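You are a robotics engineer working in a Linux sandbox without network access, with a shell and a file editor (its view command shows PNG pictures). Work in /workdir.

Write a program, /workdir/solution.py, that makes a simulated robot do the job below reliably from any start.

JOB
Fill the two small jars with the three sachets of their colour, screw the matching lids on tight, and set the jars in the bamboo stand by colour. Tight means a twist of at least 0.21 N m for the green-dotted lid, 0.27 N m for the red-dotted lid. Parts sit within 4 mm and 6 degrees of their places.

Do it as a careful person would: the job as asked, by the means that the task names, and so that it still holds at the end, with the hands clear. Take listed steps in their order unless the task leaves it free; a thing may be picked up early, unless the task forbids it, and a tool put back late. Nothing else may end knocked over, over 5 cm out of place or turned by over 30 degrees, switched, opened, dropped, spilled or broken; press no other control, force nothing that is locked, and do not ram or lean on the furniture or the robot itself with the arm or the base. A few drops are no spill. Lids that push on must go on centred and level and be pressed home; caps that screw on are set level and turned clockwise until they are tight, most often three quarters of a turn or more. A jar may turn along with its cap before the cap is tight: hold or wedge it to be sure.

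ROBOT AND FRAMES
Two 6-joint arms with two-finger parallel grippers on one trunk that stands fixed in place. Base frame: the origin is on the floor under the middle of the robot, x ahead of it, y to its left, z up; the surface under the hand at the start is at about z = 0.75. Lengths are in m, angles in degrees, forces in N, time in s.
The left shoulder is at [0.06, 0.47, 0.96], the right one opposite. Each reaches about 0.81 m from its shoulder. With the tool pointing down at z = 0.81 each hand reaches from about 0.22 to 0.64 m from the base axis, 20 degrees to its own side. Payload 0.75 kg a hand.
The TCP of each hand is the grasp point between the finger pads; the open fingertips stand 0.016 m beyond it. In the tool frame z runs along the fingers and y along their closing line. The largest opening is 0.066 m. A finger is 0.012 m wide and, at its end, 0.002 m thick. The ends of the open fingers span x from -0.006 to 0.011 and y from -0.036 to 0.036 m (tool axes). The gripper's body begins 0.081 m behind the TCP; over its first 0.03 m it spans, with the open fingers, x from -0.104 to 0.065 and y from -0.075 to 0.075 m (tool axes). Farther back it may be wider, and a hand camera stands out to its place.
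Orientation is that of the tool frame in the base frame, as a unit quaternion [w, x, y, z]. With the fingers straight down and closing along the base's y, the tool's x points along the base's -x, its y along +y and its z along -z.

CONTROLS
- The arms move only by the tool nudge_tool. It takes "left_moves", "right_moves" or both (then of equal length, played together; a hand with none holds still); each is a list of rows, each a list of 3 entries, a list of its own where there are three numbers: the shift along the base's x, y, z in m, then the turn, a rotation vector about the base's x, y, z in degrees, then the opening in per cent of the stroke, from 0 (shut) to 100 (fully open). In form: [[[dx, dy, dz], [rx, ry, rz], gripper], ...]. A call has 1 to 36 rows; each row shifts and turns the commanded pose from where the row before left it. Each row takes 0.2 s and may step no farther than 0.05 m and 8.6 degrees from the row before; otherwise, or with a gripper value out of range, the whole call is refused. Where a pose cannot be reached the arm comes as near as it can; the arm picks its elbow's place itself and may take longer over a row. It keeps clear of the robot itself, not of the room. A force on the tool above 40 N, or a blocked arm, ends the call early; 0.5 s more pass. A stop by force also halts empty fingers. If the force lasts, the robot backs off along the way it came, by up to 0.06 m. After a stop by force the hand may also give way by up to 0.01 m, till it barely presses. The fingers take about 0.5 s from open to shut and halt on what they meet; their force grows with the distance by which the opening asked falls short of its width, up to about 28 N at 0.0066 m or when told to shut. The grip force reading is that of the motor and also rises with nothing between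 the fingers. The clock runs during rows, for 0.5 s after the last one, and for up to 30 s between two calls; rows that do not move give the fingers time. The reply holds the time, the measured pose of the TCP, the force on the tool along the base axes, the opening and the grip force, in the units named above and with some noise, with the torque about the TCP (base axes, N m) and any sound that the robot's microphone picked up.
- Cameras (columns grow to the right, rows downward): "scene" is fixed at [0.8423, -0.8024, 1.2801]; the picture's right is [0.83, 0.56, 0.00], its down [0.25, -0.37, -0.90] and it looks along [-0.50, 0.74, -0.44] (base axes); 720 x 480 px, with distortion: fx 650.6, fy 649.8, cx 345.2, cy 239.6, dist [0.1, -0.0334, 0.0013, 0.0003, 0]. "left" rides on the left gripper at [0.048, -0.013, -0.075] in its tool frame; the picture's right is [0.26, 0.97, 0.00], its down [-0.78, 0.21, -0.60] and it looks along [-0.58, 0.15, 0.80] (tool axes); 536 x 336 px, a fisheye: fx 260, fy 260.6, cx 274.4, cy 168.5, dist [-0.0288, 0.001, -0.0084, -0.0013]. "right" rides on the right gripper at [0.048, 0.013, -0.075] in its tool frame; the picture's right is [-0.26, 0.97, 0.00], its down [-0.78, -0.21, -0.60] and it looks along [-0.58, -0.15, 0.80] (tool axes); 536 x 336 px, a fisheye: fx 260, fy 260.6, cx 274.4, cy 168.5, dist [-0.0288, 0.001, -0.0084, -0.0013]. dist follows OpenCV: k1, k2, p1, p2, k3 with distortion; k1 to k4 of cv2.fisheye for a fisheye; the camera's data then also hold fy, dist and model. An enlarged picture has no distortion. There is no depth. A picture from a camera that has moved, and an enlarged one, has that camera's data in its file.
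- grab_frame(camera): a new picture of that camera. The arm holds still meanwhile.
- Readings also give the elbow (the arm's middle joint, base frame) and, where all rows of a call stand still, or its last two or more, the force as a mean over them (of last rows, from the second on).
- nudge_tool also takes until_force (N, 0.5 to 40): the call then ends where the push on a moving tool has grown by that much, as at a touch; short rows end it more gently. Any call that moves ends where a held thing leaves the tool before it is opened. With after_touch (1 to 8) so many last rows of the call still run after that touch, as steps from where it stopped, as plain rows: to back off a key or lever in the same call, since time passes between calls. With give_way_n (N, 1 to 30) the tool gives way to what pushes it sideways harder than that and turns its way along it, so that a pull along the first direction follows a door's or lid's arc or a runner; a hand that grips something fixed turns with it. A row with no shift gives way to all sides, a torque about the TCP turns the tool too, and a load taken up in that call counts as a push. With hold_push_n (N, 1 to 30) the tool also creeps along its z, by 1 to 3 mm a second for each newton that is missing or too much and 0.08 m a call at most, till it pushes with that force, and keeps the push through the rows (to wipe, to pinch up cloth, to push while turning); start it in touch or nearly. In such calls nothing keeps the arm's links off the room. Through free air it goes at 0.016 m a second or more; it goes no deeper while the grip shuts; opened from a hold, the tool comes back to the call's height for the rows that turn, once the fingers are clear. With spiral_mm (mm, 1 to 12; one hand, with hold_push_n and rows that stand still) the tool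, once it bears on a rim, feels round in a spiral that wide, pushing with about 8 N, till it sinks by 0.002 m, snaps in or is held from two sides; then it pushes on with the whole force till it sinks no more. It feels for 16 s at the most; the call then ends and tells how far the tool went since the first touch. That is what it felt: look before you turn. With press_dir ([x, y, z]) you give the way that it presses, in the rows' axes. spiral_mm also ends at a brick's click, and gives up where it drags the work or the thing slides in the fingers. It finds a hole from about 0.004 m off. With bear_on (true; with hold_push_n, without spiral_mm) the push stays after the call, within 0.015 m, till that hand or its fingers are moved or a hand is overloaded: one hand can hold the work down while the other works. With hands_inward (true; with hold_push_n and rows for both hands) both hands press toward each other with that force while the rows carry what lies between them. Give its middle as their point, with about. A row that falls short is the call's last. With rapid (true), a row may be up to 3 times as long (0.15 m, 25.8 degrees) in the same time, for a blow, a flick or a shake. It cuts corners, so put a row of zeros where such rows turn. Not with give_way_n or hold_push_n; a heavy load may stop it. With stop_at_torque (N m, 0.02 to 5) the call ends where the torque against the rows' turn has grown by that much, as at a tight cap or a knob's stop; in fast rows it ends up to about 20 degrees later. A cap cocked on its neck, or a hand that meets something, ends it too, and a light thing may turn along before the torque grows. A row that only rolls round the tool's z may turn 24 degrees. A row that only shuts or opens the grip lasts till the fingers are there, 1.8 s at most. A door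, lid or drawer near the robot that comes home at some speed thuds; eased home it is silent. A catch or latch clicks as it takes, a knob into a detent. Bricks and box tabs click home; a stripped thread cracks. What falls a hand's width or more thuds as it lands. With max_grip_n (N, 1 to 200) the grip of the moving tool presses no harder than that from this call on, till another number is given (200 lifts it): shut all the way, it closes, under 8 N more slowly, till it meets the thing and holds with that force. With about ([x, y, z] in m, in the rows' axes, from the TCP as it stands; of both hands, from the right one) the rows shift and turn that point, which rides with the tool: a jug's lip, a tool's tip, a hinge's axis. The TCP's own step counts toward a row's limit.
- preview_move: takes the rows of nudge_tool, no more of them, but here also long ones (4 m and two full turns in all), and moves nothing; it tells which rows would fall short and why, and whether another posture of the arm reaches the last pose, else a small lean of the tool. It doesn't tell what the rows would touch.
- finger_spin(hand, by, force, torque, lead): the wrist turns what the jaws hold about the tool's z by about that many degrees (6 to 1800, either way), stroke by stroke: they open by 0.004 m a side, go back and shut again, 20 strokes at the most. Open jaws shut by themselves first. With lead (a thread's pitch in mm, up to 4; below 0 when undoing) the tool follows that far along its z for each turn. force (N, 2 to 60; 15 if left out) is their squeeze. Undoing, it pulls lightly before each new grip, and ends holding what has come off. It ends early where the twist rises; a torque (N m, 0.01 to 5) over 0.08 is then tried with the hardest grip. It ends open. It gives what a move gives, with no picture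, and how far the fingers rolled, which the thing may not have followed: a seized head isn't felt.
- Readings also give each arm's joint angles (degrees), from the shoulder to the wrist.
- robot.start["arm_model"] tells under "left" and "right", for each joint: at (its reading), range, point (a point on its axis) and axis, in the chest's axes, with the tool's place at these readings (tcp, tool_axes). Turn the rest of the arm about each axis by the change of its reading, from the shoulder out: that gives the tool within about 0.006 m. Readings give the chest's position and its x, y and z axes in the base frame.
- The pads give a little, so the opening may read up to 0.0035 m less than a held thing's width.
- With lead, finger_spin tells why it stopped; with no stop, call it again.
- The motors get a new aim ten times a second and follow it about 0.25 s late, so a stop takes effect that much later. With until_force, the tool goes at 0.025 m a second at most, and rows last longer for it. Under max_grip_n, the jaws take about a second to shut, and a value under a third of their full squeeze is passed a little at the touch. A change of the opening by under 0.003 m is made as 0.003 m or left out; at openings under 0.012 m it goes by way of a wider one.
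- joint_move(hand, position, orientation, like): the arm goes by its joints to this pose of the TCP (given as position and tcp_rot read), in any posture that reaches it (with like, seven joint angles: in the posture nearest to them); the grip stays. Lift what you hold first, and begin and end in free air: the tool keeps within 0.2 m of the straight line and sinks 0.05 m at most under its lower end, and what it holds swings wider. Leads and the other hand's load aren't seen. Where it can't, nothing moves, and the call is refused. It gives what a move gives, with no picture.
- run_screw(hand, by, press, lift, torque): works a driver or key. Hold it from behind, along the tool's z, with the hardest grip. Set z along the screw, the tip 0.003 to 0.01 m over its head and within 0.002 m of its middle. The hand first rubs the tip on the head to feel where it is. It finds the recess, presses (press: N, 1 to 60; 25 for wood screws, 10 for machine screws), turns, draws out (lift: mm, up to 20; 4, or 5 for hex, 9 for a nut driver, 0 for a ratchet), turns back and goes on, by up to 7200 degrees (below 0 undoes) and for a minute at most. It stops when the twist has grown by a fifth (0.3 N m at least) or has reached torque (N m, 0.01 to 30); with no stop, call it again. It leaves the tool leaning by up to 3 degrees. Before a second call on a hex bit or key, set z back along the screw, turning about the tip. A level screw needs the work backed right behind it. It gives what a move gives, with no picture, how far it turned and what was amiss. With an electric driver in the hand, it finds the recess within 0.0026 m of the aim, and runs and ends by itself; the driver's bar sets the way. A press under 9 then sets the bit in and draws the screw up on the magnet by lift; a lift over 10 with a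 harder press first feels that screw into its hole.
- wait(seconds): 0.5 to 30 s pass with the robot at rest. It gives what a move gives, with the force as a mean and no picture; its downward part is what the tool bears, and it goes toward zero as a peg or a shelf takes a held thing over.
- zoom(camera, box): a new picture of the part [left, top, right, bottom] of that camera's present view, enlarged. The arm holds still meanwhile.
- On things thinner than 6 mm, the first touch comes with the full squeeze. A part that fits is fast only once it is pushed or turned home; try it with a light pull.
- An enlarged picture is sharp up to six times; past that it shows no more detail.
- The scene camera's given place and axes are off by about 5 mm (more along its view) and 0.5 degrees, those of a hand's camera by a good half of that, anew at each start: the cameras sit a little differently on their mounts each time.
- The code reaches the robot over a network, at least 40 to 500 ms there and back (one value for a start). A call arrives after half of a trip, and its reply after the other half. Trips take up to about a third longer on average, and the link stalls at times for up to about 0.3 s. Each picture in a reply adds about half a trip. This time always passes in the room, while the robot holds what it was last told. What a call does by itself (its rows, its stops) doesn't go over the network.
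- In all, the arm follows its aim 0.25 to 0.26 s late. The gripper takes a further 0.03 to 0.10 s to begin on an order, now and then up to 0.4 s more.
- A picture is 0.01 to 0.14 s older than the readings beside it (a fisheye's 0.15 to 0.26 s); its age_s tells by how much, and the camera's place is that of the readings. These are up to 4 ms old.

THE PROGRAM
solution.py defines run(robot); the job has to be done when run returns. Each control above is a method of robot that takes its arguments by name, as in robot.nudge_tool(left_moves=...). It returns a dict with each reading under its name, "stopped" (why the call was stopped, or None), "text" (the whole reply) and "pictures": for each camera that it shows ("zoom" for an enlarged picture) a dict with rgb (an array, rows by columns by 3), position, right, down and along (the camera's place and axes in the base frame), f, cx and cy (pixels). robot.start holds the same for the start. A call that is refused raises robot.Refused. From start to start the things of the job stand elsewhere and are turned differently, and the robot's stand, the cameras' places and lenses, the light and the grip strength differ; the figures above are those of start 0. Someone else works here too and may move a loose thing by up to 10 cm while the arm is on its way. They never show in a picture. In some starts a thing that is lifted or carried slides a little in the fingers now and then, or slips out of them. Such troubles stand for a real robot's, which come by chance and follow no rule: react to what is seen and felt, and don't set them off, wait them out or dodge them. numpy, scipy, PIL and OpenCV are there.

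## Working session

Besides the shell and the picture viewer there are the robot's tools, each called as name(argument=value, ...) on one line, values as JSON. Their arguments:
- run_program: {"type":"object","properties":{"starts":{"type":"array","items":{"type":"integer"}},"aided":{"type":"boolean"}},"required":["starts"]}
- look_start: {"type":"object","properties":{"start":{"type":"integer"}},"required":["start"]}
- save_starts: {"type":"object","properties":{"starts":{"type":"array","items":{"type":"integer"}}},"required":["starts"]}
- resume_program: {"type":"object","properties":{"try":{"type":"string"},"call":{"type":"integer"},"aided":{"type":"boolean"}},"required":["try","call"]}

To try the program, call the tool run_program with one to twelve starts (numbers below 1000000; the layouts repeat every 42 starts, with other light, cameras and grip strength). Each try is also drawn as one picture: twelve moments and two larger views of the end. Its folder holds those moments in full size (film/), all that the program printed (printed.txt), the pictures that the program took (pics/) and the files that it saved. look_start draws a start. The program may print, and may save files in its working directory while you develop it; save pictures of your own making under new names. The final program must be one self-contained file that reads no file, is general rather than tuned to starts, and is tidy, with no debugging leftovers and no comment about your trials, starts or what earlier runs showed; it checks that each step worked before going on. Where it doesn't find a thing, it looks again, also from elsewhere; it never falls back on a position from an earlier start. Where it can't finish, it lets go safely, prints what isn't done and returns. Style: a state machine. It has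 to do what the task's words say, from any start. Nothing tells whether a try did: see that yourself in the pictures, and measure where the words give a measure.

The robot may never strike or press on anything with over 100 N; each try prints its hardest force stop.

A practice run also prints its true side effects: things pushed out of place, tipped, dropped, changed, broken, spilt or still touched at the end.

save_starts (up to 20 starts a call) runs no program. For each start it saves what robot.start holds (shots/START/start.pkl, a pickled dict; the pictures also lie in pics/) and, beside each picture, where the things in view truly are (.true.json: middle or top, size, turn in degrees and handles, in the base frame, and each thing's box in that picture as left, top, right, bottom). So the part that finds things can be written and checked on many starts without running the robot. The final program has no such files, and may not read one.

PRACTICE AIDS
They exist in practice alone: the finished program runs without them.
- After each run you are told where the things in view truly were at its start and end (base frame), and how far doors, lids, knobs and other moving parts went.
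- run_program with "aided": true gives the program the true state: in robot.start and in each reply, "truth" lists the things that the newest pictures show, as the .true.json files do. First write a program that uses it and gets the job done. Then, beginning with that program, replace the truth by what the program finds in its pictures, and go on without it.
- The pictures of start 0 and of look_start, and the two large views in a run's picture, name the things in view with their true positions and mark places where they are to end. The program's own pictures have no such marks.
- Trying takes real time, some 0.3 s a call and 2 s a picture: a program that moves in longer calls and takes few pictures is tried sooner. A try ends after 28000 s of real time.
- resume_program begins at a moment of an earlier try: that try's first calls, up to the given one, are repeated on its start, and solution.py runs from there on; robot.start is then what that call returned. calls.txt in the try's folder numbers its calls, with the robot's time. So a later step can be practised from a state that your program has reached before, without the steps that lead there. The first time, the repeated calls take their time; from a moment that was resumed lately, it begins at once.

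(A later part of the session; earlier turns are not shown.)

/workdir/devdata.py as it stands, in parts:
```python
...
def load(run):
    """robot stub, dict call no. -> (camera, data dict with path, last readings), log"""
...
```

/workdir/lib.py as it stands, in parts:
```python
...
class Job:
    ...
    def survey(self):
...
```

```bash
cd /workdir && cat > an100.py <<'E'
import sys,glob,pickle,collections,numpy as np
C=collections.defaultdict(list)
for run in [r for g in sys.argv[1:] for r in sorted(glob.glob('runs/%s*'%g))]:
    log=pickle.load(open(run+'/log.pkl','rb')); S=pickle.load(open(run+'/survey.pkl','rb'))['states']
    for i,(n,k,r) in enumerate(log):
        st=[s[1] for s in S if s[0]<=i][-1]
        for key in r:
            if not any(key.startswith(p) for p in ('left_','right_','chest','time_s','text','pictures','truth','stopped')): C[key[:30],str(r[key])[:50],st].append(run[5:8]+':'+run[14:]+'#%d'%(i+1))
        if st=='screw_lid' and abs(r.get('right_wrist_torque',[0,0,0])[2])>0.72: C['big twist','',st].append(run[5:8]+':'+run[14:]+'#%d=%.2f'%(i+1,r['right_wrist_torque'][2]))
for k,v in C.items(): print(k,len(v),v[:8])
E
python3 an100.py 037 032 031 025 023; grep -n "twist" runs/037_start1040/out.txt | cut -c1-250
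```

```text
('left joints allow a turn about', '[170.0, -170.0]', 'survey') 281 ['037:1010#1', '037:1010#48', '037:1010#49', '037:1010#53', '037:1010#65', '037:1019#1', '037:1019#47', '037:1019#48']
('right joints allow a turn abou', '[120.0, -220.0]', 'survey') 17 ['037:1010#2', '037:1034#2', '037:1039#2', '032:44#2', '032:51#2', '032:52#2', '032:53#2', '031:13#2']
('right joints allow a turn abou', '[170.0, -170.0]', 'survey') 235 ['037:1010#3', '037:1010#10', '037:1010#13', '037:1010#33', '037:1010#47', '037:1019#3', '037:1019#11', '037:1019#46']
('taken', '', 'survey') 745 ['037:1010#4', '037:1010#11', '037:1010#14', '037:1010#21', '037:1010#28', '037:1010#34', '037:1010#41', '037:1010#50']
('1.39 times; it has an f, cx an', '', 'survey') 27 ['037:1010#5', '037:1036#5', '037:1039#5', '037:1040#5', '037:1045#5', '037:1053#5', '032:43#5', '032:44#5']
('4.81 times; it has an f, cx an', '', 'survey') 15 ['037:1010#6', '037:1019#14', '037:1027#52', '032:42#18', '032:46#44', '032:51#19', '031:11#9', '031:14#39']
('6.00 times; it has an f, cx an', '', 'survey') 6 ['037:1010#7', '032:43#37', '032:49#23', '031:13#35', '031:20#59', '025:30#177']
('4.98 times; it has an f, cx an', '', 'survey') 11 ['037:1010#8', '037:1069#36', '032:52#60', '031:13#6', '031:16#8', '025:29#23', '025:34#8', '025:36#19']
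('6.18 times; it has an f, cx an', '', 'survey') 4 ['037:1010#9', '032:45#66', '025:37#677', '023:25#7']
('2.11 times; it has an f, cx an', '', 'survey') 19 ['037:1010#12', '037:1034#53', '037:1040#72', '037:1045#69', '037:1053#69', '032:42#62', '032:42#73', '032:43#64']
('5.44 times; it has an f, cx an', '', 'survey') 3 ['037:1010#15', '037:1019#44', '023:27#25']
('4.88 times; it has an f, cx an', '', 'survey') 14 ['037:1010#16', '037:1010#36', '037:1036#8', '032:42#37', '032:43#60', '032:46#22', '025:29#43', '025:30#230']
('4.24 times; it has an f, cx an', '', 'survey') 4 ['037:1010#17', '032:49#20', '031:21#26', '023:0#28']
('4.49 times; it has an f, cx an', '', 'survey') 10 ['037:1010#18', '031:7#13', '025:33#15', '025:33#30', '025:34#16', '025:34#32', '025:34#38', '023:15#56']
('5.62 times; it has an f, cx an', '', 'survey') 8 ['037:1010#19', '037:1019#17', '037:1034#17', '032:49#17', '031:13#8', '025:36#39', '023:18#9', '023:26#52']
('right joints allow a turn abou', '[100.0, -240.0]', 'survey') 29 ['037:1010#20', '037:1019#18', '037:1034#18', '037:1036#18', '037:1039#18', '037:1045#17', '037:1052#20', '037:1053#17']
('3.84 times; it has an f, cx an', '', 'survey') 7 ['037:1010#22', '037:1039#15', '032:42#53', '032:45#15', '032:50#13', '031:21#37', '025:31#15']
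('4.83 times; it has an f, cx an', '', 'survey') 10 ['037:1010#23', '037:1034#60', '037:1052#32', '037:1069#52', '032:42#16', '032:42#35', '032:48#61', '031:14#51']
('4.70 times; it has an f, cx an', '', 'survey') 9 ['037:1010#24', '037:1036#7', '032:44#24', '032:45#34', '032:46#61', '032:48#21', '025:33#53', '025:37#21']
('6.31 times; it has an f, cx an', '', 'survey') 5 ['037:1010#25', '037:1039#10', '031:13#7', '031:13#9', '031:20#10']
('5.85 times; it has an f, cx an', '', 'survey') 11 ['037:1010#26', '037:1036#55', '037:1053#22', '032:45#6', '031:17#39', '031:17#42', '031:20#22', '025:33#8']
('right joints allow a turn abou', '[210.0, -130.0]', 'survey') 45 ['037:1010#27', '037:1019#25', '037:1034#25', '037:1039#25', '037:1040#27', '037:1045#24', '037:1052#27', '037:1053#24']
('3.87 times; it has an f, cx an', '', 'survey') 4 ['037:1010#29', '037:1019#27', '025:34#52', '025:39#15']
('4.78 times; it has an f, cx an', '', 'survey') 18 ['037:1010#30', '037:1039#43', '037:1040#19', '037:1040#30', '037:1052#6', '032:42#22', '032:44#43', '032:46#33']
('2.90 times; it has an f, cx an', '', 'survey') 4 ['037:1010#31', '031:14#41', '031:21#27', '023:25#62']
('4.87 times; it has an f, cx an', '', 'survey') 17 ['037:1010#32', '037:1039#22', '037:1040#36', '037:1045#14', '037:1045#33', '037:1052#36', '032:44#16', '032:44#36']
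('4.06 times; it has an f, cx an', '', 'survey') 10 ['037:1010#35', '037:1039#27', '037:1052#35', '037:47#29', '032:42#23', '032:44#35', '032:51#40', '032:53#29']
('4.08 times; it has an f, cx an', '', 'survey') 6 ['037:1010#37', '037:1052#44', '032:42#54', '031:17#52', '031:7#35', '025:33#44']
('5.19 times; it has an f, cx an', '', 'survey') 3 ['037:1010#38', '037:1036#43', '037:1040#38']
('6.36 times; it has an f, cx an', '', 'survey') 6 ['037:1010#39', '037:47#8', '032:47#8', '032:49#7', '032:53#38', '023:27#7']
('right joints allow a turn abou', '[150.0, -190.0]', 'survey') 52 ['037:1010#40', '037:1027#40', '037:1034#38', '037:1036#38', '037:1039#38', '037:1040#40', '037:1045#2', '037:1052#40']
('2.75 times; it has an f, cx an', '', 'survey') 2 ['037:1010#42', '031:17#12']
('4.76 times; it has an f, cx an', '', 'survey') 6 ['037:1010#43', '032:47#31', '031:7#41', '025:31#30', '025:34#43', '023:14#33']
('3.98 times; it has an f, cx an', '', 'survey') 5 ['037:1010#44', '032:42#31', '032:50#16', '025:31#27', '025:37#35']
('5.17 times; it has an f, cx an', '', 'survey') 5 ['037:1010#45', '031:13#53', '031:20#43', '025:28#21', '023:18#23']
('4.93 times; it has an f, cx an', '', 'survey') 7 ['037:1010#46', '037:1045#61', '032:46#28', '032:50#8', '032:51#29', '025:29#38', '023:25#8']
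('1.38 times; it has an f, cx an', '', 'survey') 44 ['037:1010#51', '037:1019#5', '037:1027#5', '037:1027#51', '037:1034#5', '037:1052#5', '037:1052#51', '037:1069#5']
('3.47 times; it has an f, cx an', '', 'survey') 4 ['037:1010#52', '037:1036#9', '023:26#13', '023:27#17']
('5.11 times; it has an f, cx an', '', 'survey') 15 ['037:1010#55', '037:1027#26', '037:1045#32', '037:1069#16', '032:44#55', '031:16#6', '025:28#42', '025:30#37']
('2.17 times; it has an f, cx an', '', 'survey') 10 ['037:1010#56', '037:1069#68', '032:53#65', '031:7#57', '031:7#61', '025:28#70', '025:30#199', '025:33#71']
('left joints allow a turn about', '[240.0, -110.0]', 'survey') 9 ['037:1010#57', '037:1052#57', '032:43#55', '032:44#57', '032:53#55', '031:16#55', '031:21#50', '025:35#55']
('2.08 times; it has an f, cx an', '', 'survey') 22 ['037:1010#59', '037:1027#60', '037:1034#69', '037:1039#40', '037:1039#56', '037:1053#66', '037:1069#60', '032:47#63']
('2.09 times; it has an f, cx an', '', 'survey') 9 ['037:1010#60', '037:1019#58', '037:1045#58', '032:44#67', '032:49#69', '031:13#57', '025:34#62', '023:14#55']
('left joints allow a turn about', '[140.0, -210.0]', 'survey') 28 ['037:1010#61', '037:1019#59', '037:1040#63', '037:1045#59', '037:1052#61', '037:1053#59', '032:44#61', '032:45#60']
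('6.09 times; it has an f, cx an', '', 'survey') 2 ['037:1010#63', '023:22#23']
('2.42 times; it has an f, cx an', '', 'survey') 2 ['037:1010#64', '037:1045#19']
('2.12 times; it has an f, cx an', '', 'survey') 9 ['037:1010#67', '032:44#56', '032:45#56', '032:49#57', '032:50#20', '032:50#62', '025:30#167', '023:15#71']
('left joints allow a turn about', '[200.0, -150.0]', 'survey') 10 ['037:1010#68', '037:1019#66', '032:44#68', '032:45#68', '032:51#65', '032:52#65', '032:53#66', '031:11#67']
('2.06 times; it has an f, cx an', '', 'survey') 6 ['037:1010#70', '037:1027#22', '037:47#57', '025:29#67', '025:34#69', '025:37#69']
('left joints allow a turn about', '[170.0, -170.0]', 'find_again') 125 ['037:1010#71', '037:1019#69', '037:1027#73', '037:1034#70', '037:1034#554', '037:1036#73', '037:1039#69', '037:1040#73']
('right joints allow a turn abou', '[170.0, -170.0]', 'take_jar') 1794 ['037:1010#72', '037:1010#75', '037:1010#77', '037:1010#78', '037:1010#79', '037:1010#80', '037:1010#81', '037:1010#82']
('right joints allow a turn abou', '[170.0, -180.0]', 'take_jar') 348 ['037:1010#73', '037:1010#87', '037:1010#390', '037:1019#193', '037:1019#198', '037:1019#199', '037:1019#200', '037:1019#201']
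('2.92 times; it has an f, cx an', '', 'take_jar') 3 ['037:1010#76', '037:1040#543', '025:32#462']
('2.18 times; it has an f, cx an', '', 'take_jar') 2 ['037:1010#88', '037:1052#432']
('right joints allow a turn abou', '[170.0, -180.0]', 'present_jar') 46 ['037:1010#89', '037:1010#97', '037:1019#90', '037:1019#203', '037:1027#91', '037:1027#99', '037:1027#215', '037:1034#82']
('2.17 times; it has an f, cx an', '', 'present_jar') 1 ['037:1010#90']
('right joints allow a turn abou', '[170.0, -170.0]', 'present_jar') 77 ['037:1010#91', '037:1010#93', '037:1010#95', '037:1010#203', '037:1010#205', '037:1010#207', '037:1019#82', '037:1019#84']
('2.15 times; it has an f, cx an', '', 'present_jar') 12 ['037:1010#92', '037:1010#94', '037:1010#96', '037:1010#98', '037:1010#100', '037:1052#86', '037:1052#94', '037:1052#96']
('right joints allow a turn abou', '[160.0, -180.0]', 'present_jar') 141 ['037:1010#99', '037:1010#209', '037:1019#92', '037:1019#211', '037:1027#101', '037:1027#217', '037:1027#219', '037:1027#221']
('right joints allow a turn abou', '[140.0, -200.0]', 'present_jar') 21 ['037:1010#101', '037:1034#92', '037:1052#97', '037:1053#99', '032:43#88', '032:44#100', '032:44#210', '032:45#97']
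('2.14 times; it has an f, cx an', '', 'present_jar') 5 ['037:1010#102', '037:1052#88', '037:1052#90', '037:1052#92', '031:11#201']
('left joints allow a turn about', '[170.0, -170.0]', 'pick_sachet') 427 ['037:1010#103', '037:1010#104', '037:1010#127', '037:1010#150', '037:1010#213', '037:1010#214', '037:1010#238', '037:1010#261']
('2.39 times; it has an f, cx an', '', 'pick_sachet') 21 ['037:1010#105', '037:1010#128', '037:1010#215', '037:1010#239', '037:1040#102', '037:1053#103', '037:47#256', '032:42#150']
('left joints allow a turn about', '[90.0, -250.0]', 'pick_sachet') 333 ['037:1010#106', '037:1010#107', '037:1010#108', '037:1010#216', '037:1010#222', '037:1019#218', '037:1019#219', '037:1019#220']
('left joints allow a turn about', '[90.0, -260.0]', 'pick_sachet') 131 ['037:1010#109', '037:1010#110', '037:1010#111', '037:1010#217', '037:1010#218', '037:1010#219', '037:1010#220', '037:1010#221']
('left joints allow a turn about', '[100.0, -250.0]', 'pick_sachet') 181 ['037:1010#112', '037:1010#131', '037:1010#132', '037:1010#133', '037:1010#241', '037:1010#242', '037:1010#243', '037:1010#244']
('left joints allow a turn about', '[180.0, -170.0]', 'insert_sachet') 233 ['037:1010#113', '037:1010#120', '037:1010#122', '037:1010#143', '037:1010#145', '037:1010#233', '037:1010#256', '037:1010#277']
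('2.14 times; it has an f, cx an', '', 'insert_sachet') 4 ['037:1010#114', '037:1010#136', '037:1010#158', '031:11#236']
('4.83 times; it has an f, cx an', '', 'insert_sachet') 20 ['037:1010#115', '037:1010#137', '037:1010#248', '037:1034#135', '037:1039#203', '037:1039#225', '032:43#126', '032:43#217']
('left joints allow a turn about', '[180.0, -160.0]', 'insert_sachet') 321 ['037:1010#116', '037:1010#118', '037:1010#119', '037:1010#135', '037:1010#138', '037:1010#140', '037:1010#141', '037:1010#142']
('3.79 times; it has an f, cx an', '', 'insert_sachet') 4 ['037:1010#117', '037:1052#110', '031:17#238', '023:24#134']
('5.55 times; it has an f, cx an', '', 'insert_sachet') 9 ['037:1010#121', '037:1010#144', '037:1010#166', '037:1053#275', '031:14#233', '031:14#256', '025:34#194', '025:34#218']
('left joints allow a turn about', '[180.0, -170.0]', 'release_sachet') 77 ['037:1010#123', '037:1010#124', '037:1010#146', '037:1010#147', '037:1010#168', '037:1010#234', '037:1010#235', '037:1010#257']
('6.02 times; it has an f, cx an', '', 'release_sachet') 4 ['037:1010#125', '037:1010#148', '037:1036#250', '037:1052#269']
('left joints allow a turn about', '[180.0, -170.0]', 'pick_sachet') 55 ['037:1010#126', '037:1010#149', '037:1010#237', '037:1010#260', '037:1052#118', '037:1052#228', '037:1052#249', '032:43#138']
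('left joints allow a turn about', '[100.0, -240.0]', 'pick_sachet') 211 ['037:1010#129', '037:1010#130', '037:1010#134', '037:1010#240', '037:1019#99', '037:1019#100', '037:1019#101', '037:1019#123']
('3.77 times; it has an f, cx an', '', 'insert_sachet') 3 ['037:1010#139', '032:45#219', '031:11#239']
('2.38 times; it has an f, cx an', '', 'pick_sachet') 19 ['037:1010#151', '037:1040#123', '037:1053#210', '032:42#130', '032:43#116', '031:13#287', '031:14#197', '031:7#101']
('left joints allow a turn about', '[110.0, -230.0]', 'pick_sachet') 154 ['037:1010#152', '037:1010#153', '037:1010#156', '037:1010#263', '037:1010#266', '037:1019#122', '037:1019#129', '037:1019#237']
('left joints allow a turn about', '[110.0, -240.0]', 'pick_sachet') 100 ['037:1010#154', '037:1010#155', '037:1010#245', '037:1010#264', '037:1010#265', '037:1019#105', '037:1019#239', '037:1019#240']
('4.81 times; it has an f, cx an', '', 'insert_sachet') 32 ['037:1010#159', '037:1010#269', '037:1039#246', '037:1052#151', '037:1052#259', '037:1053#111', '037:1053#222', '037:47#243']
('left joints allow a turn about', '[190.0, -160.0]', 'insert_sachet') 135 ['037:1010#160', '037:1010#162', '037:1010#163', '037:1010#164', '037:1010#251', '037:1010#253', '037:1010#272', '037:1010#273']
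('3.73 times; it has an f, cx an', '', 'insert_sachet') 11 ['037:1010#161', '037:1036#115', '037:1039#105', '032:48#107', '032:48#135', '032:49#238', '031:11#218', '031:11#262']
('left joints allow a turn about', '[180.0, -160.0]', 'release_sachet') 56 ['037:1010#169', '037:1010#279', '037:1019#117', '037:1019#141', '037:1019#164', '037:1019#165', '037:1052#137', '037:1052#160']
('6.01 times; it has an f, cx an', '', 'release_sachet') 7 ['037:1010#170', '037:1036#143', '037:1036#164', '037:1036#230', '037:1052#227', '037:1052#248', '032:42#147']
('left joints allow a turn about', '[170.0, -170.0]', 'put_jar') 200 ['037:1010#171', '037:1010#281', '037:1010#392', '037:1019#167', '037:1019#290', '037:1019#415', '037:1027#182', '037:1027#311']
('2.14 times; it has an f, cx an', '', 'put_jar') 15 ['037:1010#172', '037:1052#166', '037:1052#168', '037:1052#170', '037:1052#439', '031:11#382', '031:11#386', '031:11#388']
('right joints allow a turn abou', '[170.0, -180.0]', 'put_jar') 221 ['037:1010#173', '037:1010#285', '037:1010#287', '037:1010#419', '037:1010#421', '037:1010#423', '037:1010#425', '037:1010#436']
('2.15 times; it has an f, cx an', '', 'put_jar') 14 ['037:1010#174', '037:1010#176', '037:1010#178', '037:1010#422', '037:1010#424', '037:1010#426', '037:1010#583', '037:1052#172']
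('right joints allow a turn abou', '[170.0, -170.0]', 'put_jar') 718 ['037:1010#175', '037:1010#177', '037:1010#179', '037:1010#181', '037:1010#183', '037:1010#185', '037:1010#187', '037:1010#188']
('2.16 times; it has an f, cx an', '', 'put_jar') 13 ['037:1010#180', '037:1010#184', '037:1010#186', '037:1010#428', '037:1052#174', '037:1052#176', '037:1052#433', '037:1052#435']
('2.18 times; it has an f, cx an', '', 'put_jar') 2 ['037:1010#182', '037:1052#550']
('3.03 times; it has an f, cx an', '', 'put_jar') 1 ['037:1010#191']
('2.69 times; it has an f, cx an', '', 'take_jar') 12 ['037:1010#194', '037:1019#612', '037:1027#207', '037:1052#186', '032:43#510', '032:45#188', '032:49#77', '031:21#524']
('1.99 times; it has an f, cx an', '', 'take_jar') 12 ['037:1010#202', '037:1052#408', '032:42#390', '032:43#79', '031:17#301', '031:17#553', '031:20#76', '031:20#398']
< truncated lines 96-2273 >
...#889']
('5.85 times; it has an f, cx an', '', 'find_again') 5 ['025:37#555', '025:37#592', '025:37#630', '025:37#782', '025:37#819']
('5.61 times; it has an f, cx an', '', 'find_again') 1 ['025:37#559']
('6.47 times; it has an f, cx an', '', 'find_again') 7 ['025:37#560', '025:37#599', '025:37#637', '025:37#748', '025:37#787', '025:37#826', '025:37#865']
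('4.97 times; it has an f, cx an', '', 'find_again') 3 ['025:37#569', '025:37#608', '025:37#646']
('5.73 times; it has an f, cx an', '', 'find_again') 1 ['025:37#570']
('3.72 times; it has an f, cx an', '', 'find_again') 2 ['025:37#574', '025:37#612']
('6.41 times; it has an f, cx an', '', 'find_again') 1 ['025:37#577']
('5.02 times; it has an f, cx an', '', 'find_again') 2 ['025:37#584', '025:37#622']
('6.30 times; it has an f, cx an', '', 'find_again') 2 ['025:37#587', '025:37#664']
('4.85 times; it has an f, cx an', '', 'find_again') 1 ['025:37#593']
('5.83 times; it has an f, cx an', '', 'find_again') 3 ['025:37#594', '025:37#858', '025:37#860']
('6.18 times; it has an f, cx an', '', 'find_again') 4 ['025:37#597', '025:37#635', '025:37#785', '025:37#824']
('5.63 times; it has an f, cx an', '', 'find_again') 3 ['025:37#598', '025:37#786', '025:37#864']
('6.29 times; it has an f, cx an', '', 'find_again') 1 ['025:37#625']
('5.71 times; it has an f, cx an', '', 'find_again') 1 ['025:37#647']
('3.74 times; it has an f, cx an', '', 'find_again') 3 ['025:37#651', '025:37#762', '025:37#840']
('6.39 times; it has an f, cx an', '', 'find_again') 4 ['025:37#654', '025:37#765', '025:37#804', '025:37#843']
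('5.03 times; it has an f, cx an', '', 'find_again') 3 ['025:37#661', '025:37#757', '025:37#811']
('1.48 times; it has an f, cx an', '', 'survey') 1 ['025:37#671']
('3.35 times; it has an f, cx an', '', 'survey') 1 ['025:37#706']
('right joints allow a turn abou', '[90.0, -260.0]', 'survey') 1 ['025:37#710']
('1.29 times; it has an f, cx an', '', 'survey') 1 ['025:37#719']
('5.76 times; it has an f, cx an', '', 'find_again') 1 ['025:37#758']
('5.05 times; it has an f, cx an', '', 'find_again') 1 ['025:37#772']
('4.96 times; it has an f, cx an', '', 'find_again') 1 ['025:37#796']
('5.70 times; it has an f, cx an', '', 'find_again') 1 ['025:37#797']
('3.68 times; it has an f, cx an', '', 'find_again') 1 ['025:37#801']
('6.31 times; it has an f, cx an', '', 'find_again') 1 ['025:37#814']
('5.11 times; it has an f, cx an', '', 'find_again') 1 ['025:37#820']
('5.62 times; it has an f, cx an', '', 'find_again') 1 ['025:37#825']
('5.01 times; it has an f, cx an', '', 'find_again') 1 ['025:37#835']
('5.69 times; it has an f, cx an', '', 'find_again') 1 ['025:37#836']
('5.13 times; it has an f, cx an', '', 'find_again') 1 ['025:37#859']
('6.16 times; it has an f, cx an', '', 'find_again') 1 ['025:37#863']
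('5.72 times; it has an f, cx an', '', 'find_again') 1 ['025:37#875']
('3.77 times; it has an f, cx an', '', 'find_again') 1 ['025:37#879']
('3.42 times; it has an f, cx an', '', 'survey') 1 ['025:38#55']
('1.90 times; it has an f, cx an', '', 'insert_sachet') 3 ['025:38#192', '025:38#217', '025:38#241']
('5.87 times; it has an f, cx an', '', 'sink_sachet') 3 ['025:38#252', '023:14#214', '023:22#124']
('2.12 times; it has an f, cx an', '', 'steady_jar') 1 ['025:38#375']
('3.04 times; it has an f, cx an', '', 'screw_lid') 1 ['025:38#449']
('4.85 times; it has an f, cx an', '', 'take_jar') 1 ['025:38#486']
('left joints allow a turn about', '[190.0, -190.0]', 'stand_jar') 1 ['025:38#506']
('right joints allow a turn abou', '[170.0, -180.0]', 'finish') 1 ['025:38#525']
('3.32 times; it has an f, cx an', '', 'survey') 2 ['025:39#30', '023:26#40']
('2.95 times; it has an f, cx an', '', 'survey') 2 ['025:39#43', '023:27#37']
('2.72 times; it has an f, cx an', '', 'pick_sachet') 1 ['025:39#85']
('2.74 times; it has an f, cx an', '', 'pick_sachet') 2 ['025:39#109', '025:39#203']
('2.75 times; it has an f, cx an', '', 'pick_sachet') 1 ['025:39#134']
('2.71 times; it has an f, cx an', '', 'pick_sachet') 1 ['025:39#181']
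('2.70 times; it has an f, cx an', '', 'pick_sachet') 1 ['025:39#223']
('right joints allow a turn abou', '[230.0, -110.0]', 'pick_lid') 5 ['025:39#272', '025:39#274', '025:39#275', '025:39#276', '025:39#277']
('right joints allow a turn abou', '[230.0, -110.0]', 'lift_lid') 1 ['025:39#278']
('3.73 times; it has an f, cx an', '', 'stand_jar') 1 ['025:39#468']
('3.43 times; it has an f, cx an', '', 'take_jar') 1 ['025:39#497']
('left joints allow a turn about', '[180.0, -190.0]', 'stand_jar') 1 ['025:39#514']
('4.67 times; it has an f, cx an', '', 'stand_jar') 1 ['025:39#515']
('2.02 times; it has an f, cx an', '', 'stand_jar') 2 ['025:39#522', '023:25#555']
('4.39 times; it has an f, cx an', '', 'survey') 2 ['023:0#15', '023:22#44']
('left joints allow a turn about', '[250.0, -100.0]', 'pick_sachet') 1 ['023:0#105']
('5.95 times; it has an f, cx an', '', 'sink_sachet') 2 ['023:0#123', '023:26#108']
('5.94 times; it has an f, cx an', '', 'sink_sachet') 3 ['023:0#144', '023:15#114', '023:15#139']
('left joints allow a turn about', '[170.0, -180.0]', 'put_jar') 2 ['023:0#235', '023:0#336']
('left joints allow a turn about', '[170.0, -180.0]', 'steady_jar') 2 ['023:0#248', '023:0#367']
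('left joints allow a turn about', '[80.0, -170.0]', 'steady_jar') 5 ['023:0#249', '023:0#368', '023:0#473', '023:0#477', '023:23#278']
('1.79 times; it has an f, cx an', '', 'steady_jar') 2 ['023:0#255', '023:0#374']
('4.02 times; it has an f, cx an', '', 'lift_lid') 2 ['023:0#267', '023:18#265']
('4.04 times; it has an f, cx an', '', 'lift_lid') 1 ['023:0#385']
('3.99 times; it has an f, cx an', '', 'set_lid') 1 ['023:0#399']
('3.97 times; it has an f, cx an', '', 'set_lid') 7 ['023:0#401', '023:0#408', '023:0#416', '023:0#418', '023:0#422', '023:0#424', '023:0#429']
('left joints allow a turn about', '[90.0, -170.0]', 'recover') 1 ['023:0#467']
('3.92 times; it has an f, cx an', '', 'recover') 1 ['023:0#468']
('left joints allow a turn about', '[170.0, -180.0]', 'find_again') 1 ['023:0#469']
('3.35 times; it has an f, cx an', '', 'take_jar') 1 ['023:0#553']
('5.11 times; it has an f, cx an', '', 'stand_jar') 2 ['023:0#601', '023:15#612']
('5.31 times; it has an f, cx an', '', 'inspect') 2 ['023:0#618', '023:15#632']
('2.80 times; it has an f, cx an', '', 'survey') 1 ['023:14#34']
('5.27 times; it has an f, cx an', '', 'insert_sachet') 1 ['023:14#143']
('2.60 times; it has an f, cx an', '', 'put_jar') 1 ['023:14#156']
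('5.89 times; it has an f, cx an', '', 'sink_sachet') 4 ['023:14#190', '023:14#234', '023:18#142', '023:23#115']
('3.77 times; it has an f, cx an', '', 'set_lid') 2 ['023:14#321', '023:14#323']
('left joints allow a turn about', '[90.0, -160.0]', 'recover') 2 ['023:14#346', '023:14#347']
('3.77 times; it has an f, cx an', '', 'recover') 1 ['023:14#348']
('right joints allow a turn abou', '[70.0, -280.0]', 'pick_lid') 5 ['023:14#465', '023:14#467', '023:14#468', '023:14#469', '023:14#470']
('right joints allow a turn abou', '[70.0, -280.0]', 'lift_lid') 1 ['023:14#471']
('right joints allow a turn abou', '[220.0, -130.0]', 'set_lid') 1 ['023:14#473']
('2.60 times; it has an f, cx an', '', 'screw_lid') 1 ['023:14#586']
('left joints allow a turn about', '[220.0, -230.0]', 'stand_jar') 1 ['023:14#611']
('3.24 times; it has an f, cx an', '', 'take_jar') 1 ['023:14#630']
('right joints allow a turn abou', '[160.0, -110.0]', 'take_jar') 1 ['023:14#646']
('3.83 times; it has an f, cx an', '', 'stand_jar') 1 ['023:14#655']
('5.35 times; it has an f, cx an', '', 'inspect') 1 ['023:14#668']
('5.88 times; it has an f, cx an', '', 'survey') 1 ['023:15#9']
('1.87 times; it has an f, cx an', '', 'survey') 1 ['023:15#28']
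('left joints allow a turn about', '[290.0, -60.0]', 'pick_sachet') 1 ['023:15#92']
('left joints allow a turn about', '[290.0, -50.0]', 'pick_sachet') 4 ['023:15#93', '023:15#94', '023:15#95', '023:15#96']
('left joints allow a turn about', '[60.0, -290.0]', 'pick_sachet') 4 ['023:15#200', '023:15#201', '023:15#202', '023:15#203']
('right joints allow a turn abou', '[310.0, -30.0]', 'pick_lid') 2 ['023:15#329', '023:24#305']
('5.47 times; it has an f, cx an', '', 'pick_lid') 1 ['023:15#331']
('3.88 times; it has an f, cx an', '', 'screw_lid') 3 ['023:15#365', '023:15#526', '023:18#436']
('2.85 times; it has an f, cx an', '', 'screw_lid') 1 ['023:15#385']
('right joints allow a turn abou', '[210.0, -140.0]', 'pick_lid') 1 ['023:15#454']
('5.38 times; it has an f, cx an', '', 'pick_lid') 2 ['023:15#455', '023:27#285']
('4.86 times; it has an f, cx an', '', 'stand_jar') 2 ['023:15#571', '023:26#550']
('5.66 times; it has an f, cx an', '', 'stand_jar') 1 ['023:15#613']
('3.07 times; it has an f, cx an', '', 'survey') 2 ['023:18#41', '023:24#65']
('left joints allow a turn about', '[180.0, -170.0]', 'find_again') 2 ['023:18#67', '023:25#70']
('2.05 times; it has an f, cx an', '', 'insert_sachet') 4 ['023:18#90', '023:18#192', '023:18#215', '023:24#112']
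('4.72 times; it has an f, cx an', '', 'insert_sachet') 1 ['023:18#91']
('5.88 times; it has an f, cx an', '', 'sink_sachet') 3 ['023:18#100', '023:18#122', '023:22#105']
('4.69 times; it has an f, cx an', '', 'insert_sachet') 2 ['023:18#111', '023:18#193']
('4.67 times; it has an f, cx an', '', 'insert_sachet') 2 ['023:18#133', '023:18#216']
('2.06 times; it has an f, cx an', '', 'insert_sachet') 3 ['023:18#172', '023:24#90', '023:24#131']
('5.33 times; it has an f, cx an', '', 'insert_sachet') 1 ['023:18#200']
('2.38 times; it has an f, cx an', '', 'steady_jar') 1 ['023:18#242']
('4.26 times; it has an f, cx an', '', 'set_lid') 2 ['023:18#268', '023:18#274']
('2.53 times; it has an f, cx an', '', 'screw_lid') 1 ['023:18#334']
('2.44 times; it has an f, cx an', '', 'steady_jar') 1 ['023:18#364']
('1.71 times; it has an f, cx an', '', 'steady_jar') 1 ['023:18#371']
('5.46 times; it has an f, cx an', '', 'pick_lid') 1 ['023:18#378']
('right joints allow a turn abou', '[270.0, -70.0]', 'set_lid') 1 ['023:18#384']
('3.51 times; it has an f, cx an', '', 'stand_jar') 1 ['023:18#508']
('5.42 times; it has an f, cx an', '', 'stand_jar') 1 ['023:18#509']
('left joints allow a turn about', '[180.0, -170.0]', 'inspect') 2 ['023:18#517', '023:25#560']
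('5.44 times; it has an f, cx an', '', 'inspect') 1 ['023:18#519']
('1.90 times; it has an f, cx an', '', 'survey') 1 ['023:22#29']
('1.74 times; it has an f, cx an', '', 'survey') 1 ['023:22#56']
('5.23 times; it has an f, cx an', '', 'survey') 2 ['023:22#60', '023:26#24']
('2.86 times; it has an f, cx an', '', 'steady_jar') 1 ['023:22#248']
('2.17 times; it has an f, cx an', '', 'steady_jar') 1 ['023:22#254']
('3.45 times; it has an f, cx an', '', 'screw_lid') 1 ['023:22#326']
('right joints allow a turn abou', '[240.0, -110.0]', 'take_jar') 1 ['023:22#350']
('2.87 times; it has an f, cx an', '', 'steady_jar') 1 ['023:22#388']
('2.19 times; it has an f, cx an', '', 'steady_jar') 1 ['023:22#394']
('5.21 times; it has an f, cx an', '', 'stand_jar') 1 ['023:22#552']
('5.78 times; it has an f, cx an', '', 'stand_jar') 1 ['023:22#553']
('5.39 times; it has an f, cx an', '', 'inspect') 1 ['023:22#569']
('1.00 times; it has an f, cx an', '', 'survey') 1 ['023:23#12']
('2.57 times; it has an f, cx an', '', 'insert_sachet') 1 ['023:23#107']
('2.10 times; it has an f, cx an', '', 'steady_jar') 1 ['023:23#282']
('left joints allow a turn about', '[80.0, -170.0]', 'screw_lid') 1 ['023:23#353']
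('right joints allow a turn abou', '[0.0, -340.0]', 'screw_lid') 1 ['023:23#480']
('right joints allow a turn abou', '[290.0, -60.0]', 'take_jar') 1 ['023:23#503']
('4.10 times; it has an f, cx an', '', 'stand_jar') 2 ['023:23#524', '023:27#597']
('5.25 times; it has an f, cx an', '', 'take_jar') 1 ['023:23#543']
('3.80 times; it has an f, cx an', '', 'insert_sachet') 1 ['023:24#93']
('2.69 times; it has an f, cx an', '', 'steady_jar') 1 ['023:24#259']
('5.49 times; it has an f, cx an', '', 'pick_lid') 1 ['023:24#307']
('5.42 times; it has an f, cx an', '', 'pick_lid') 1 ['023:24#309']
('left joints allow a turn about', '[180.0, -160.0]', 'recover') 2 ['023:24#503', '023:24#504']
('4.18 times; it has an f, cx an', '', 'recover') 1 ['023:24#505']
('3.54 times; it has an f, cx an', '', 'stand_jar') 1 ['023:24#627']
('6.14 times; it has an f, cx an', '', 'stand_jar') 1 ['023:24#628']
('3.83 times; it has an f, cx an', '', 'take_jar') 1 ['023:24#640']
('right joints allow a turn abou', '[200.0, -150.0]', 'inspect') 1 ['023:24#670']
('3.10 times; it has an f, cx an', '', 'survey') 1 ['023:25#13']
('2.69 times; it has an f, cx an', '', 'survey') 1 ['023:25#20']
('2.47 times; it has an f, cx an', '', 'survey') 1 ['023:25#30']
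('2.85 times; it has an f, cx an', '', 'pick_sachet') 1 ['023:25#84']
('2.86 times; it has an f, cx an', '', 'pick_sachet') 3 ['023:25#106', '023:25#127', '023:25#172']
('2.87 times; it has an f, cx an', '', 'pick_sachet') 2 ['023:25#193', '023:25#212']
('2.86 times; it has an f, cx an', '', 'screw_lid') 1 ['023:25#351']
('3.08 times; it has an f, cx an', '', 'take_jar') 1 ['023:25#492']
('3.10 times; it has an f, cx an', '', 'stand_jar') 1 ['023:25#512']
('2.86 times; it has an f, cx an', '', 'stand_jar') 1 ['023:25#522']
('3.82 times; it has an f, cx an', '', 'take_jar') 1 ['023:25#527']
('3.23 times; it has an f, cx an', '', 'stand_jar') 1 ['023:25#548']
('right joints allow a turn abou', '[140.0, -210.0]', 'survey') 1 ['023:26#2']
('6.03 times; it has an f, cx an', '', 'survey') 1 ['023:26#7']
('4.55 times; it has an f, cx an', '', 'survey') 2 ['023:26#36', '023:26#64']
('1.98 times; it has an f, cx an', '', 'survey') 1 ['023:26#56']
('3.38 times; it has an f, cx an', '', 'take_jar') 1 ['023:26#534']
('4.66 times; it has an f, cx an', '', 'take_jar') 1 ['023:26#563']
('4.70 times; it has an f, cx an', '', 'stand_jar') 1 ['023:26#580']
('1.68 times; it has an f, cx an', '', 'survey') 1 ['023:27#59']
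('1.84 times; it has an f, cx an', '', 'insert_sachet') 1 ['023:27#226']
('6.03 times; it has an f, cx an', '', 'sink_sachet') 2 ['023:27#237', '023:27#259']
('2.85 times; it has an f, cx an', '', 'steady_jar') 1 ['023:27#273']
('2.80 times; it has an f, cx an', '', 'steady_jar') 1 ['023:27#428']
('4.07 times; it has an f, cx an', '', 'stand_jar') 1 ['023:27#540']
('5.76 times; it has an f, cx an', '', 'stand_jar') 1 ['023:27#541']
211:    #353 twist [(88, 0.04), (100, 0.12), (112, 0.04), (124, 0.08), (136, 0.04), (148, 0.16), (151, 0.04), (163, 0.07)] sank 5.2 open 0.0584 0.0568
213:    #370 twist [(-112, 0.3), (-110, 0.33), (-107, 0.37), (-104, 0.43), (-101, 0.47), (-98, 0.47), (-98, 1.02), (-95, 1.21)] sank 0.5 open 0.0582 0.0571
282:    #516 twist [(75, 0.12), (88, 0.09), (99, 0.1), (112, 0.09), (123, 0.1), (135, 0.05), (147, 0.05), (160, 0.04)] sank 4.5 open 0.058 0.0572
284:    #530 twist [(-138, 0.01), (-127, 0.13), (-116, 0.32), (-113, 0.45), (-110, 0.38), (-107, 0.41), (-104, 0.43), (-102, 0.56)] sank 0.9 open 0.0578 0.0572
```

```bash
cd /workdir && ls && wc -l src/*.py && cat build.sh && cat src/dev.py
```

```text
__pycache__
allfake.sh
an1.py
an10.py
an100.py
an11.py
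an12.py
an13.py
an14.py
an15.py
an16.py
an17.py
an18.py
an19.py
an2.py
an20.py
an21.py
an22.py
an23.py
an24.py
an3.py
an30.py
an31.py
an32.py
an33.py
an34.py
an35.py
an36.py
an37.py
an4.py
an40.py
an41.py
an42.py
an43.py
an44.py
an45.py
an46.py
an47.py
an48.py
an5.py
an50.py
an51.py
an52.py
an53.py
an54.py
an55.py
an56.py
an57.py
an6.py
an60.py
an61.py
an62.py
an63.py
an64.py
an65.py
an66.py
an67.py
an7.py
an70.py
an71.py
an72.py
an73.py
an74.py
an75.py
an76.py
an8.py
an80.py
an81.py
an82.py
an83.py
an84.py
an85.py
an86.py
an9.py
an90.py
an91.py
an92.py
an93.py
an94.py
an95.py
an96.py
an97.py
an98.py
an99.py
body.py
build.sh
devdata.py
devlib.py
edit.py
exp1.py
fake.py
geo.py
hooks_body.py
layouts.py
lg.sh
lib.py
mkhooks.py
mont.py
old
pics
pk.py
plot.py
replay.py
runs
shots
solution.py
src
start0
t1.py
tmp
tools_montage.py
tr.sh
   216 src/00_base.py
   166 src/10_picture.py
   280 src/20_arm.py
   181 src/30_things.py
   204 src/40_scene.py
    54 src/45_table.py
   306 src/50_plans.py
   114 src/55_scout.py
   477 src/60_job.py
   111 src/dev.py
    38 src/hooks.py
  2147 total
#!/bin/bash
cat src/[0-9]*.py "$@" > solution.py; cat src/[0-9]*.py > lib.py; python3 -c "import solution"
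# ---- development only
import pickle, sys, traceback, time
np.set_printoptions(suppress=True, linewidth=200, precision=1)
class Tap:
    def __init__(s, robot):
        s._r = robot; s.start = robot.start; s.Refused = robot.Refused; s.log = []; s.npic = 3
    def __getattr__(s, name):
        f = getattr(s._r, name)
        def g(**k):
            r = f(**k)
            s.log.append((name, k, {a: ({c: {x: y for x, y in p.items() if x != 'rgb'} for c, p in b.items()} if a == 'pictures' else b) for a, b in r.items()}))
            return r
        return g
    def save(s):
        pickle.dump(s.log, open('log.pkl', 'wb'))
        pickle.dump({k: v for k, v in s.start.items()}, open('start.pkl', 'wb'))
TAP = None
def N(): return '#%d' % len(TAP.log) if TAP else ''
def dev_run(robot, body):
    import contextlib
    global TAP
    TAP = Tap(robot)
    with open('out.txt', 'w') as f, contextlib.redirect_stdout(f):
        try: body(TAP)
        except BaseException: traceback.print_exc(file=f); print(traceback.format_exc()[-300:], file=sys.stderr)
        finally: TAP.save()
def pz(p): return '%s y%.0f t%.1f' % (p[:3, 3] * 1000 - [0, 0, 750], heading(p[:3, 0]) / DEG, tilt(p) / DEG)
def wrap_method(cls, name):
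    def deco(f):
        old = getattr(cls, name)
        setattr(cls, name, lambda self, *a, **k: f(old, self, *a, **k))
    return deco
LAST = {}
@wrap_method(Sighting, '__init__')
def _(old, self, *a, **k):
    old(self, *a, **k); LAST['s'] = self
@wrap_method(Scene, 'fit')
def _(old, self, *a, **k):
    LAST['s'] = old(self, *a, **k); return LAST['s']
@wrap_method(Scene, 'sight')
def _(old, self, arm, thing, *a, **k):
    LAST['s'] = None; before = thing.pose; r = old(self, arm, thing, *a, **k); s = LAST['s']
    if s is not None:
        print('   ', N(), 'sight', arm.side[0], thing.name, 'OK' if r else 'NO', 'cov %.2f odd %.1f' % (s.cover, getattr(s, 'oddness', -1)), 'saw', (s.pose[:3, 3] - before[:3, 3]) * 1000, 'now', pz(thing.pose), true_of(TAP.log[-1][2], thing))
        SEEN.append((len(TAP.log), arm.side, thing.name, before, s.pose, s.picture.pose, bool(r)))
    return r
SEEN = []
@wrap_method(Scene, 'sight_fingertips')
def _(old, self, arm):
    r = old(self, arm); print('   ', N(), 'tips', arm.side, r, '%.2f' % LAST['s'].cover, arm.errors[6:9] * 1000); return r
@wrap_method(Arm, 'settle')
def _(old, self, goal, *a, **k):
    n = len(TAP.log)
    try: old(self, goal, *a, **k)
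    finally:
        d = difference(self.pose, goal); print('   ', N(), 'settle', self.side[0], len(TAP.log) - n, 'calls', d[:3] * 1000, d[3:] / DEG, 'q', np.round(self.joints / DEG))
def true_of(reply, thing):
    key = {'stand': 'stand', 'rack': 'rack'}.get(thing.name) or ('sachet' if isinstance(thing, Sachet) else 'small jar' if isinstance(thing, Jar) else thing.name)
    mid = {Stand: 0.012, Rack: 0.025, Sachet: 0.06, Jar: 0.067, Lid: 0.008}[type(thing)]
    T = reply.get('truth'); T = T.get('things', T) if isinstance(T, dict) else T
    c = [t for t in T or [] if key in t['name'] and (key == 'rack' or 'rack' not in t['name']) and 'centre' in t]
    if not c: return ''
    t = min(c, key=lambda t: length(np.array(t['centre']) - thing.at(mid)))
    return 'ERR %s tilt %s/%.1f' % ((thing.at(mid) - t['centre']) * 1000, t.get('tilt'), tilt(thing.pose) / DEG)
@wrap_method(Arm, 'dip')
def _(old, self, entry, depth):
    n = len(TAP.log); old(self, entry, depth); d = difference(self.pose, entry); print('   ', N(), 'dip', len(TAP.log) - n, 'calls', d[:3] * 1000, d[3:] / DEG, 'F', self.reading[self.side + '_force'])
@wrap_method(Job, 'sticks_out')
def _(old, self, *a):
    r = old(self, *a); print('   ', N(), 'sticks_out', a, r); return r
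PEEKS = []
def traced(name):
    def f(old, self):
        print(N(), name, self.jar.name if self.jar else '', 't %.0f' % self.right.reading['time_s'], 'open %.1f %.1f' % (self.left.opening * 1000, self.right.opening * 1000), flush=True)
        STATES.append((len(TAP.log), name, pickle.dumps(snapshot(self))))
        return old(self)
    old = getattr(Job, name); g = lambda self: f(old, self); g.__name__ = name; setattr(Job, name, g)
def snapshot(job):
    sc = job.scene; M = sc.arms + sc.things
    return dict(state=sc.state, doubt=sc.doubt, things=[(t.anchor, M.index(t.holder) if t.holder else None, t.colour) for t in sc.things],
                arms=[(a.joints, a.command, a.grip, a.lag, a.lag_doubt) for a in sc.arms], jar=job.jar and job.jar.colour,
                sachet=job.sachet and sc.sachets.index(job.sachet), tight=[j.colour for j in job.tight])
STATES = []
STATE_NAMES = 'survey choose_step take_jar present_jar pick_sachet insert_sachet release_sachet put_jar steady_jar pick_lid lift_lid set_lid screw_lid stand_jar inspect recover find_again finish'.split()
for _n in STATE_NAMES: traced(_n)
@wrap_method(Arm, 'move')
def _(old, self, *goals, **k):
    old(self, *goals, **k)
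    if k.get('touching'):
        d = difference(self.pose, goals[-1]); print('   ', N(), 'touch', self.side[0], d[:3] * 1000, d[3:] / DEG, 'F', self.reading[self.side + '_force'])
@wrap_method(Job, 'twist_stroke')
def _(old, self, needed):
    n = len(TAP.log); h = self.right.pose[2, 3]
    try: return old(self, needed)
    finally: print('   ', N(), 'twist', [(round(r['right_joint angles'][-1]), r['right_wrist_torque'][2]) for _, _, r in TAP.log[n:]][-8:], 'sank %.1f' % ((h - self.right.pose[2, 3]) * 1000), 'open', self.right.opening, self.left.opening)
def dump_truth(job):
    r = job.robot.grab_frame(camera='scene'); T = r.get('truth'); T = T.get('things', T) if isinstance(T, dict) else T
    for t in T or []:
        if 'centre' in t and any(k in t['name'] for k in ('jar', 'lid', 'sachet')): print('      TRUE', t['name'][:18], np.round(np.array(t['centre']) * 1000 - [0, 0, 750]), t.get('yaw'), t.get('tilt'))
@wrap_method(Job, 'recover')
def _(old, self):
    dump_truth(self); return old(self)
Job.recover.__name__ = 'recover'
def body(robot):
    job = Job(robot)
    try: job.run()
    finally:
        print('cpu', time.process_time(), 't', job.right.reading['time_s'])
        pickle.dump(dict(seen=SEEN, peeks=PEEKS, states=STATES, table=job.plan.table and job.plan.table.__dict__), open('survey.pkl', 'wb'))
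        print('troubles', job.troubles, 'left', len(job.unfilled()), len(job.uncapped()), len(job.unplaced()), file=sys.stderr)
def run(robot): dev_run(robot, body)
```

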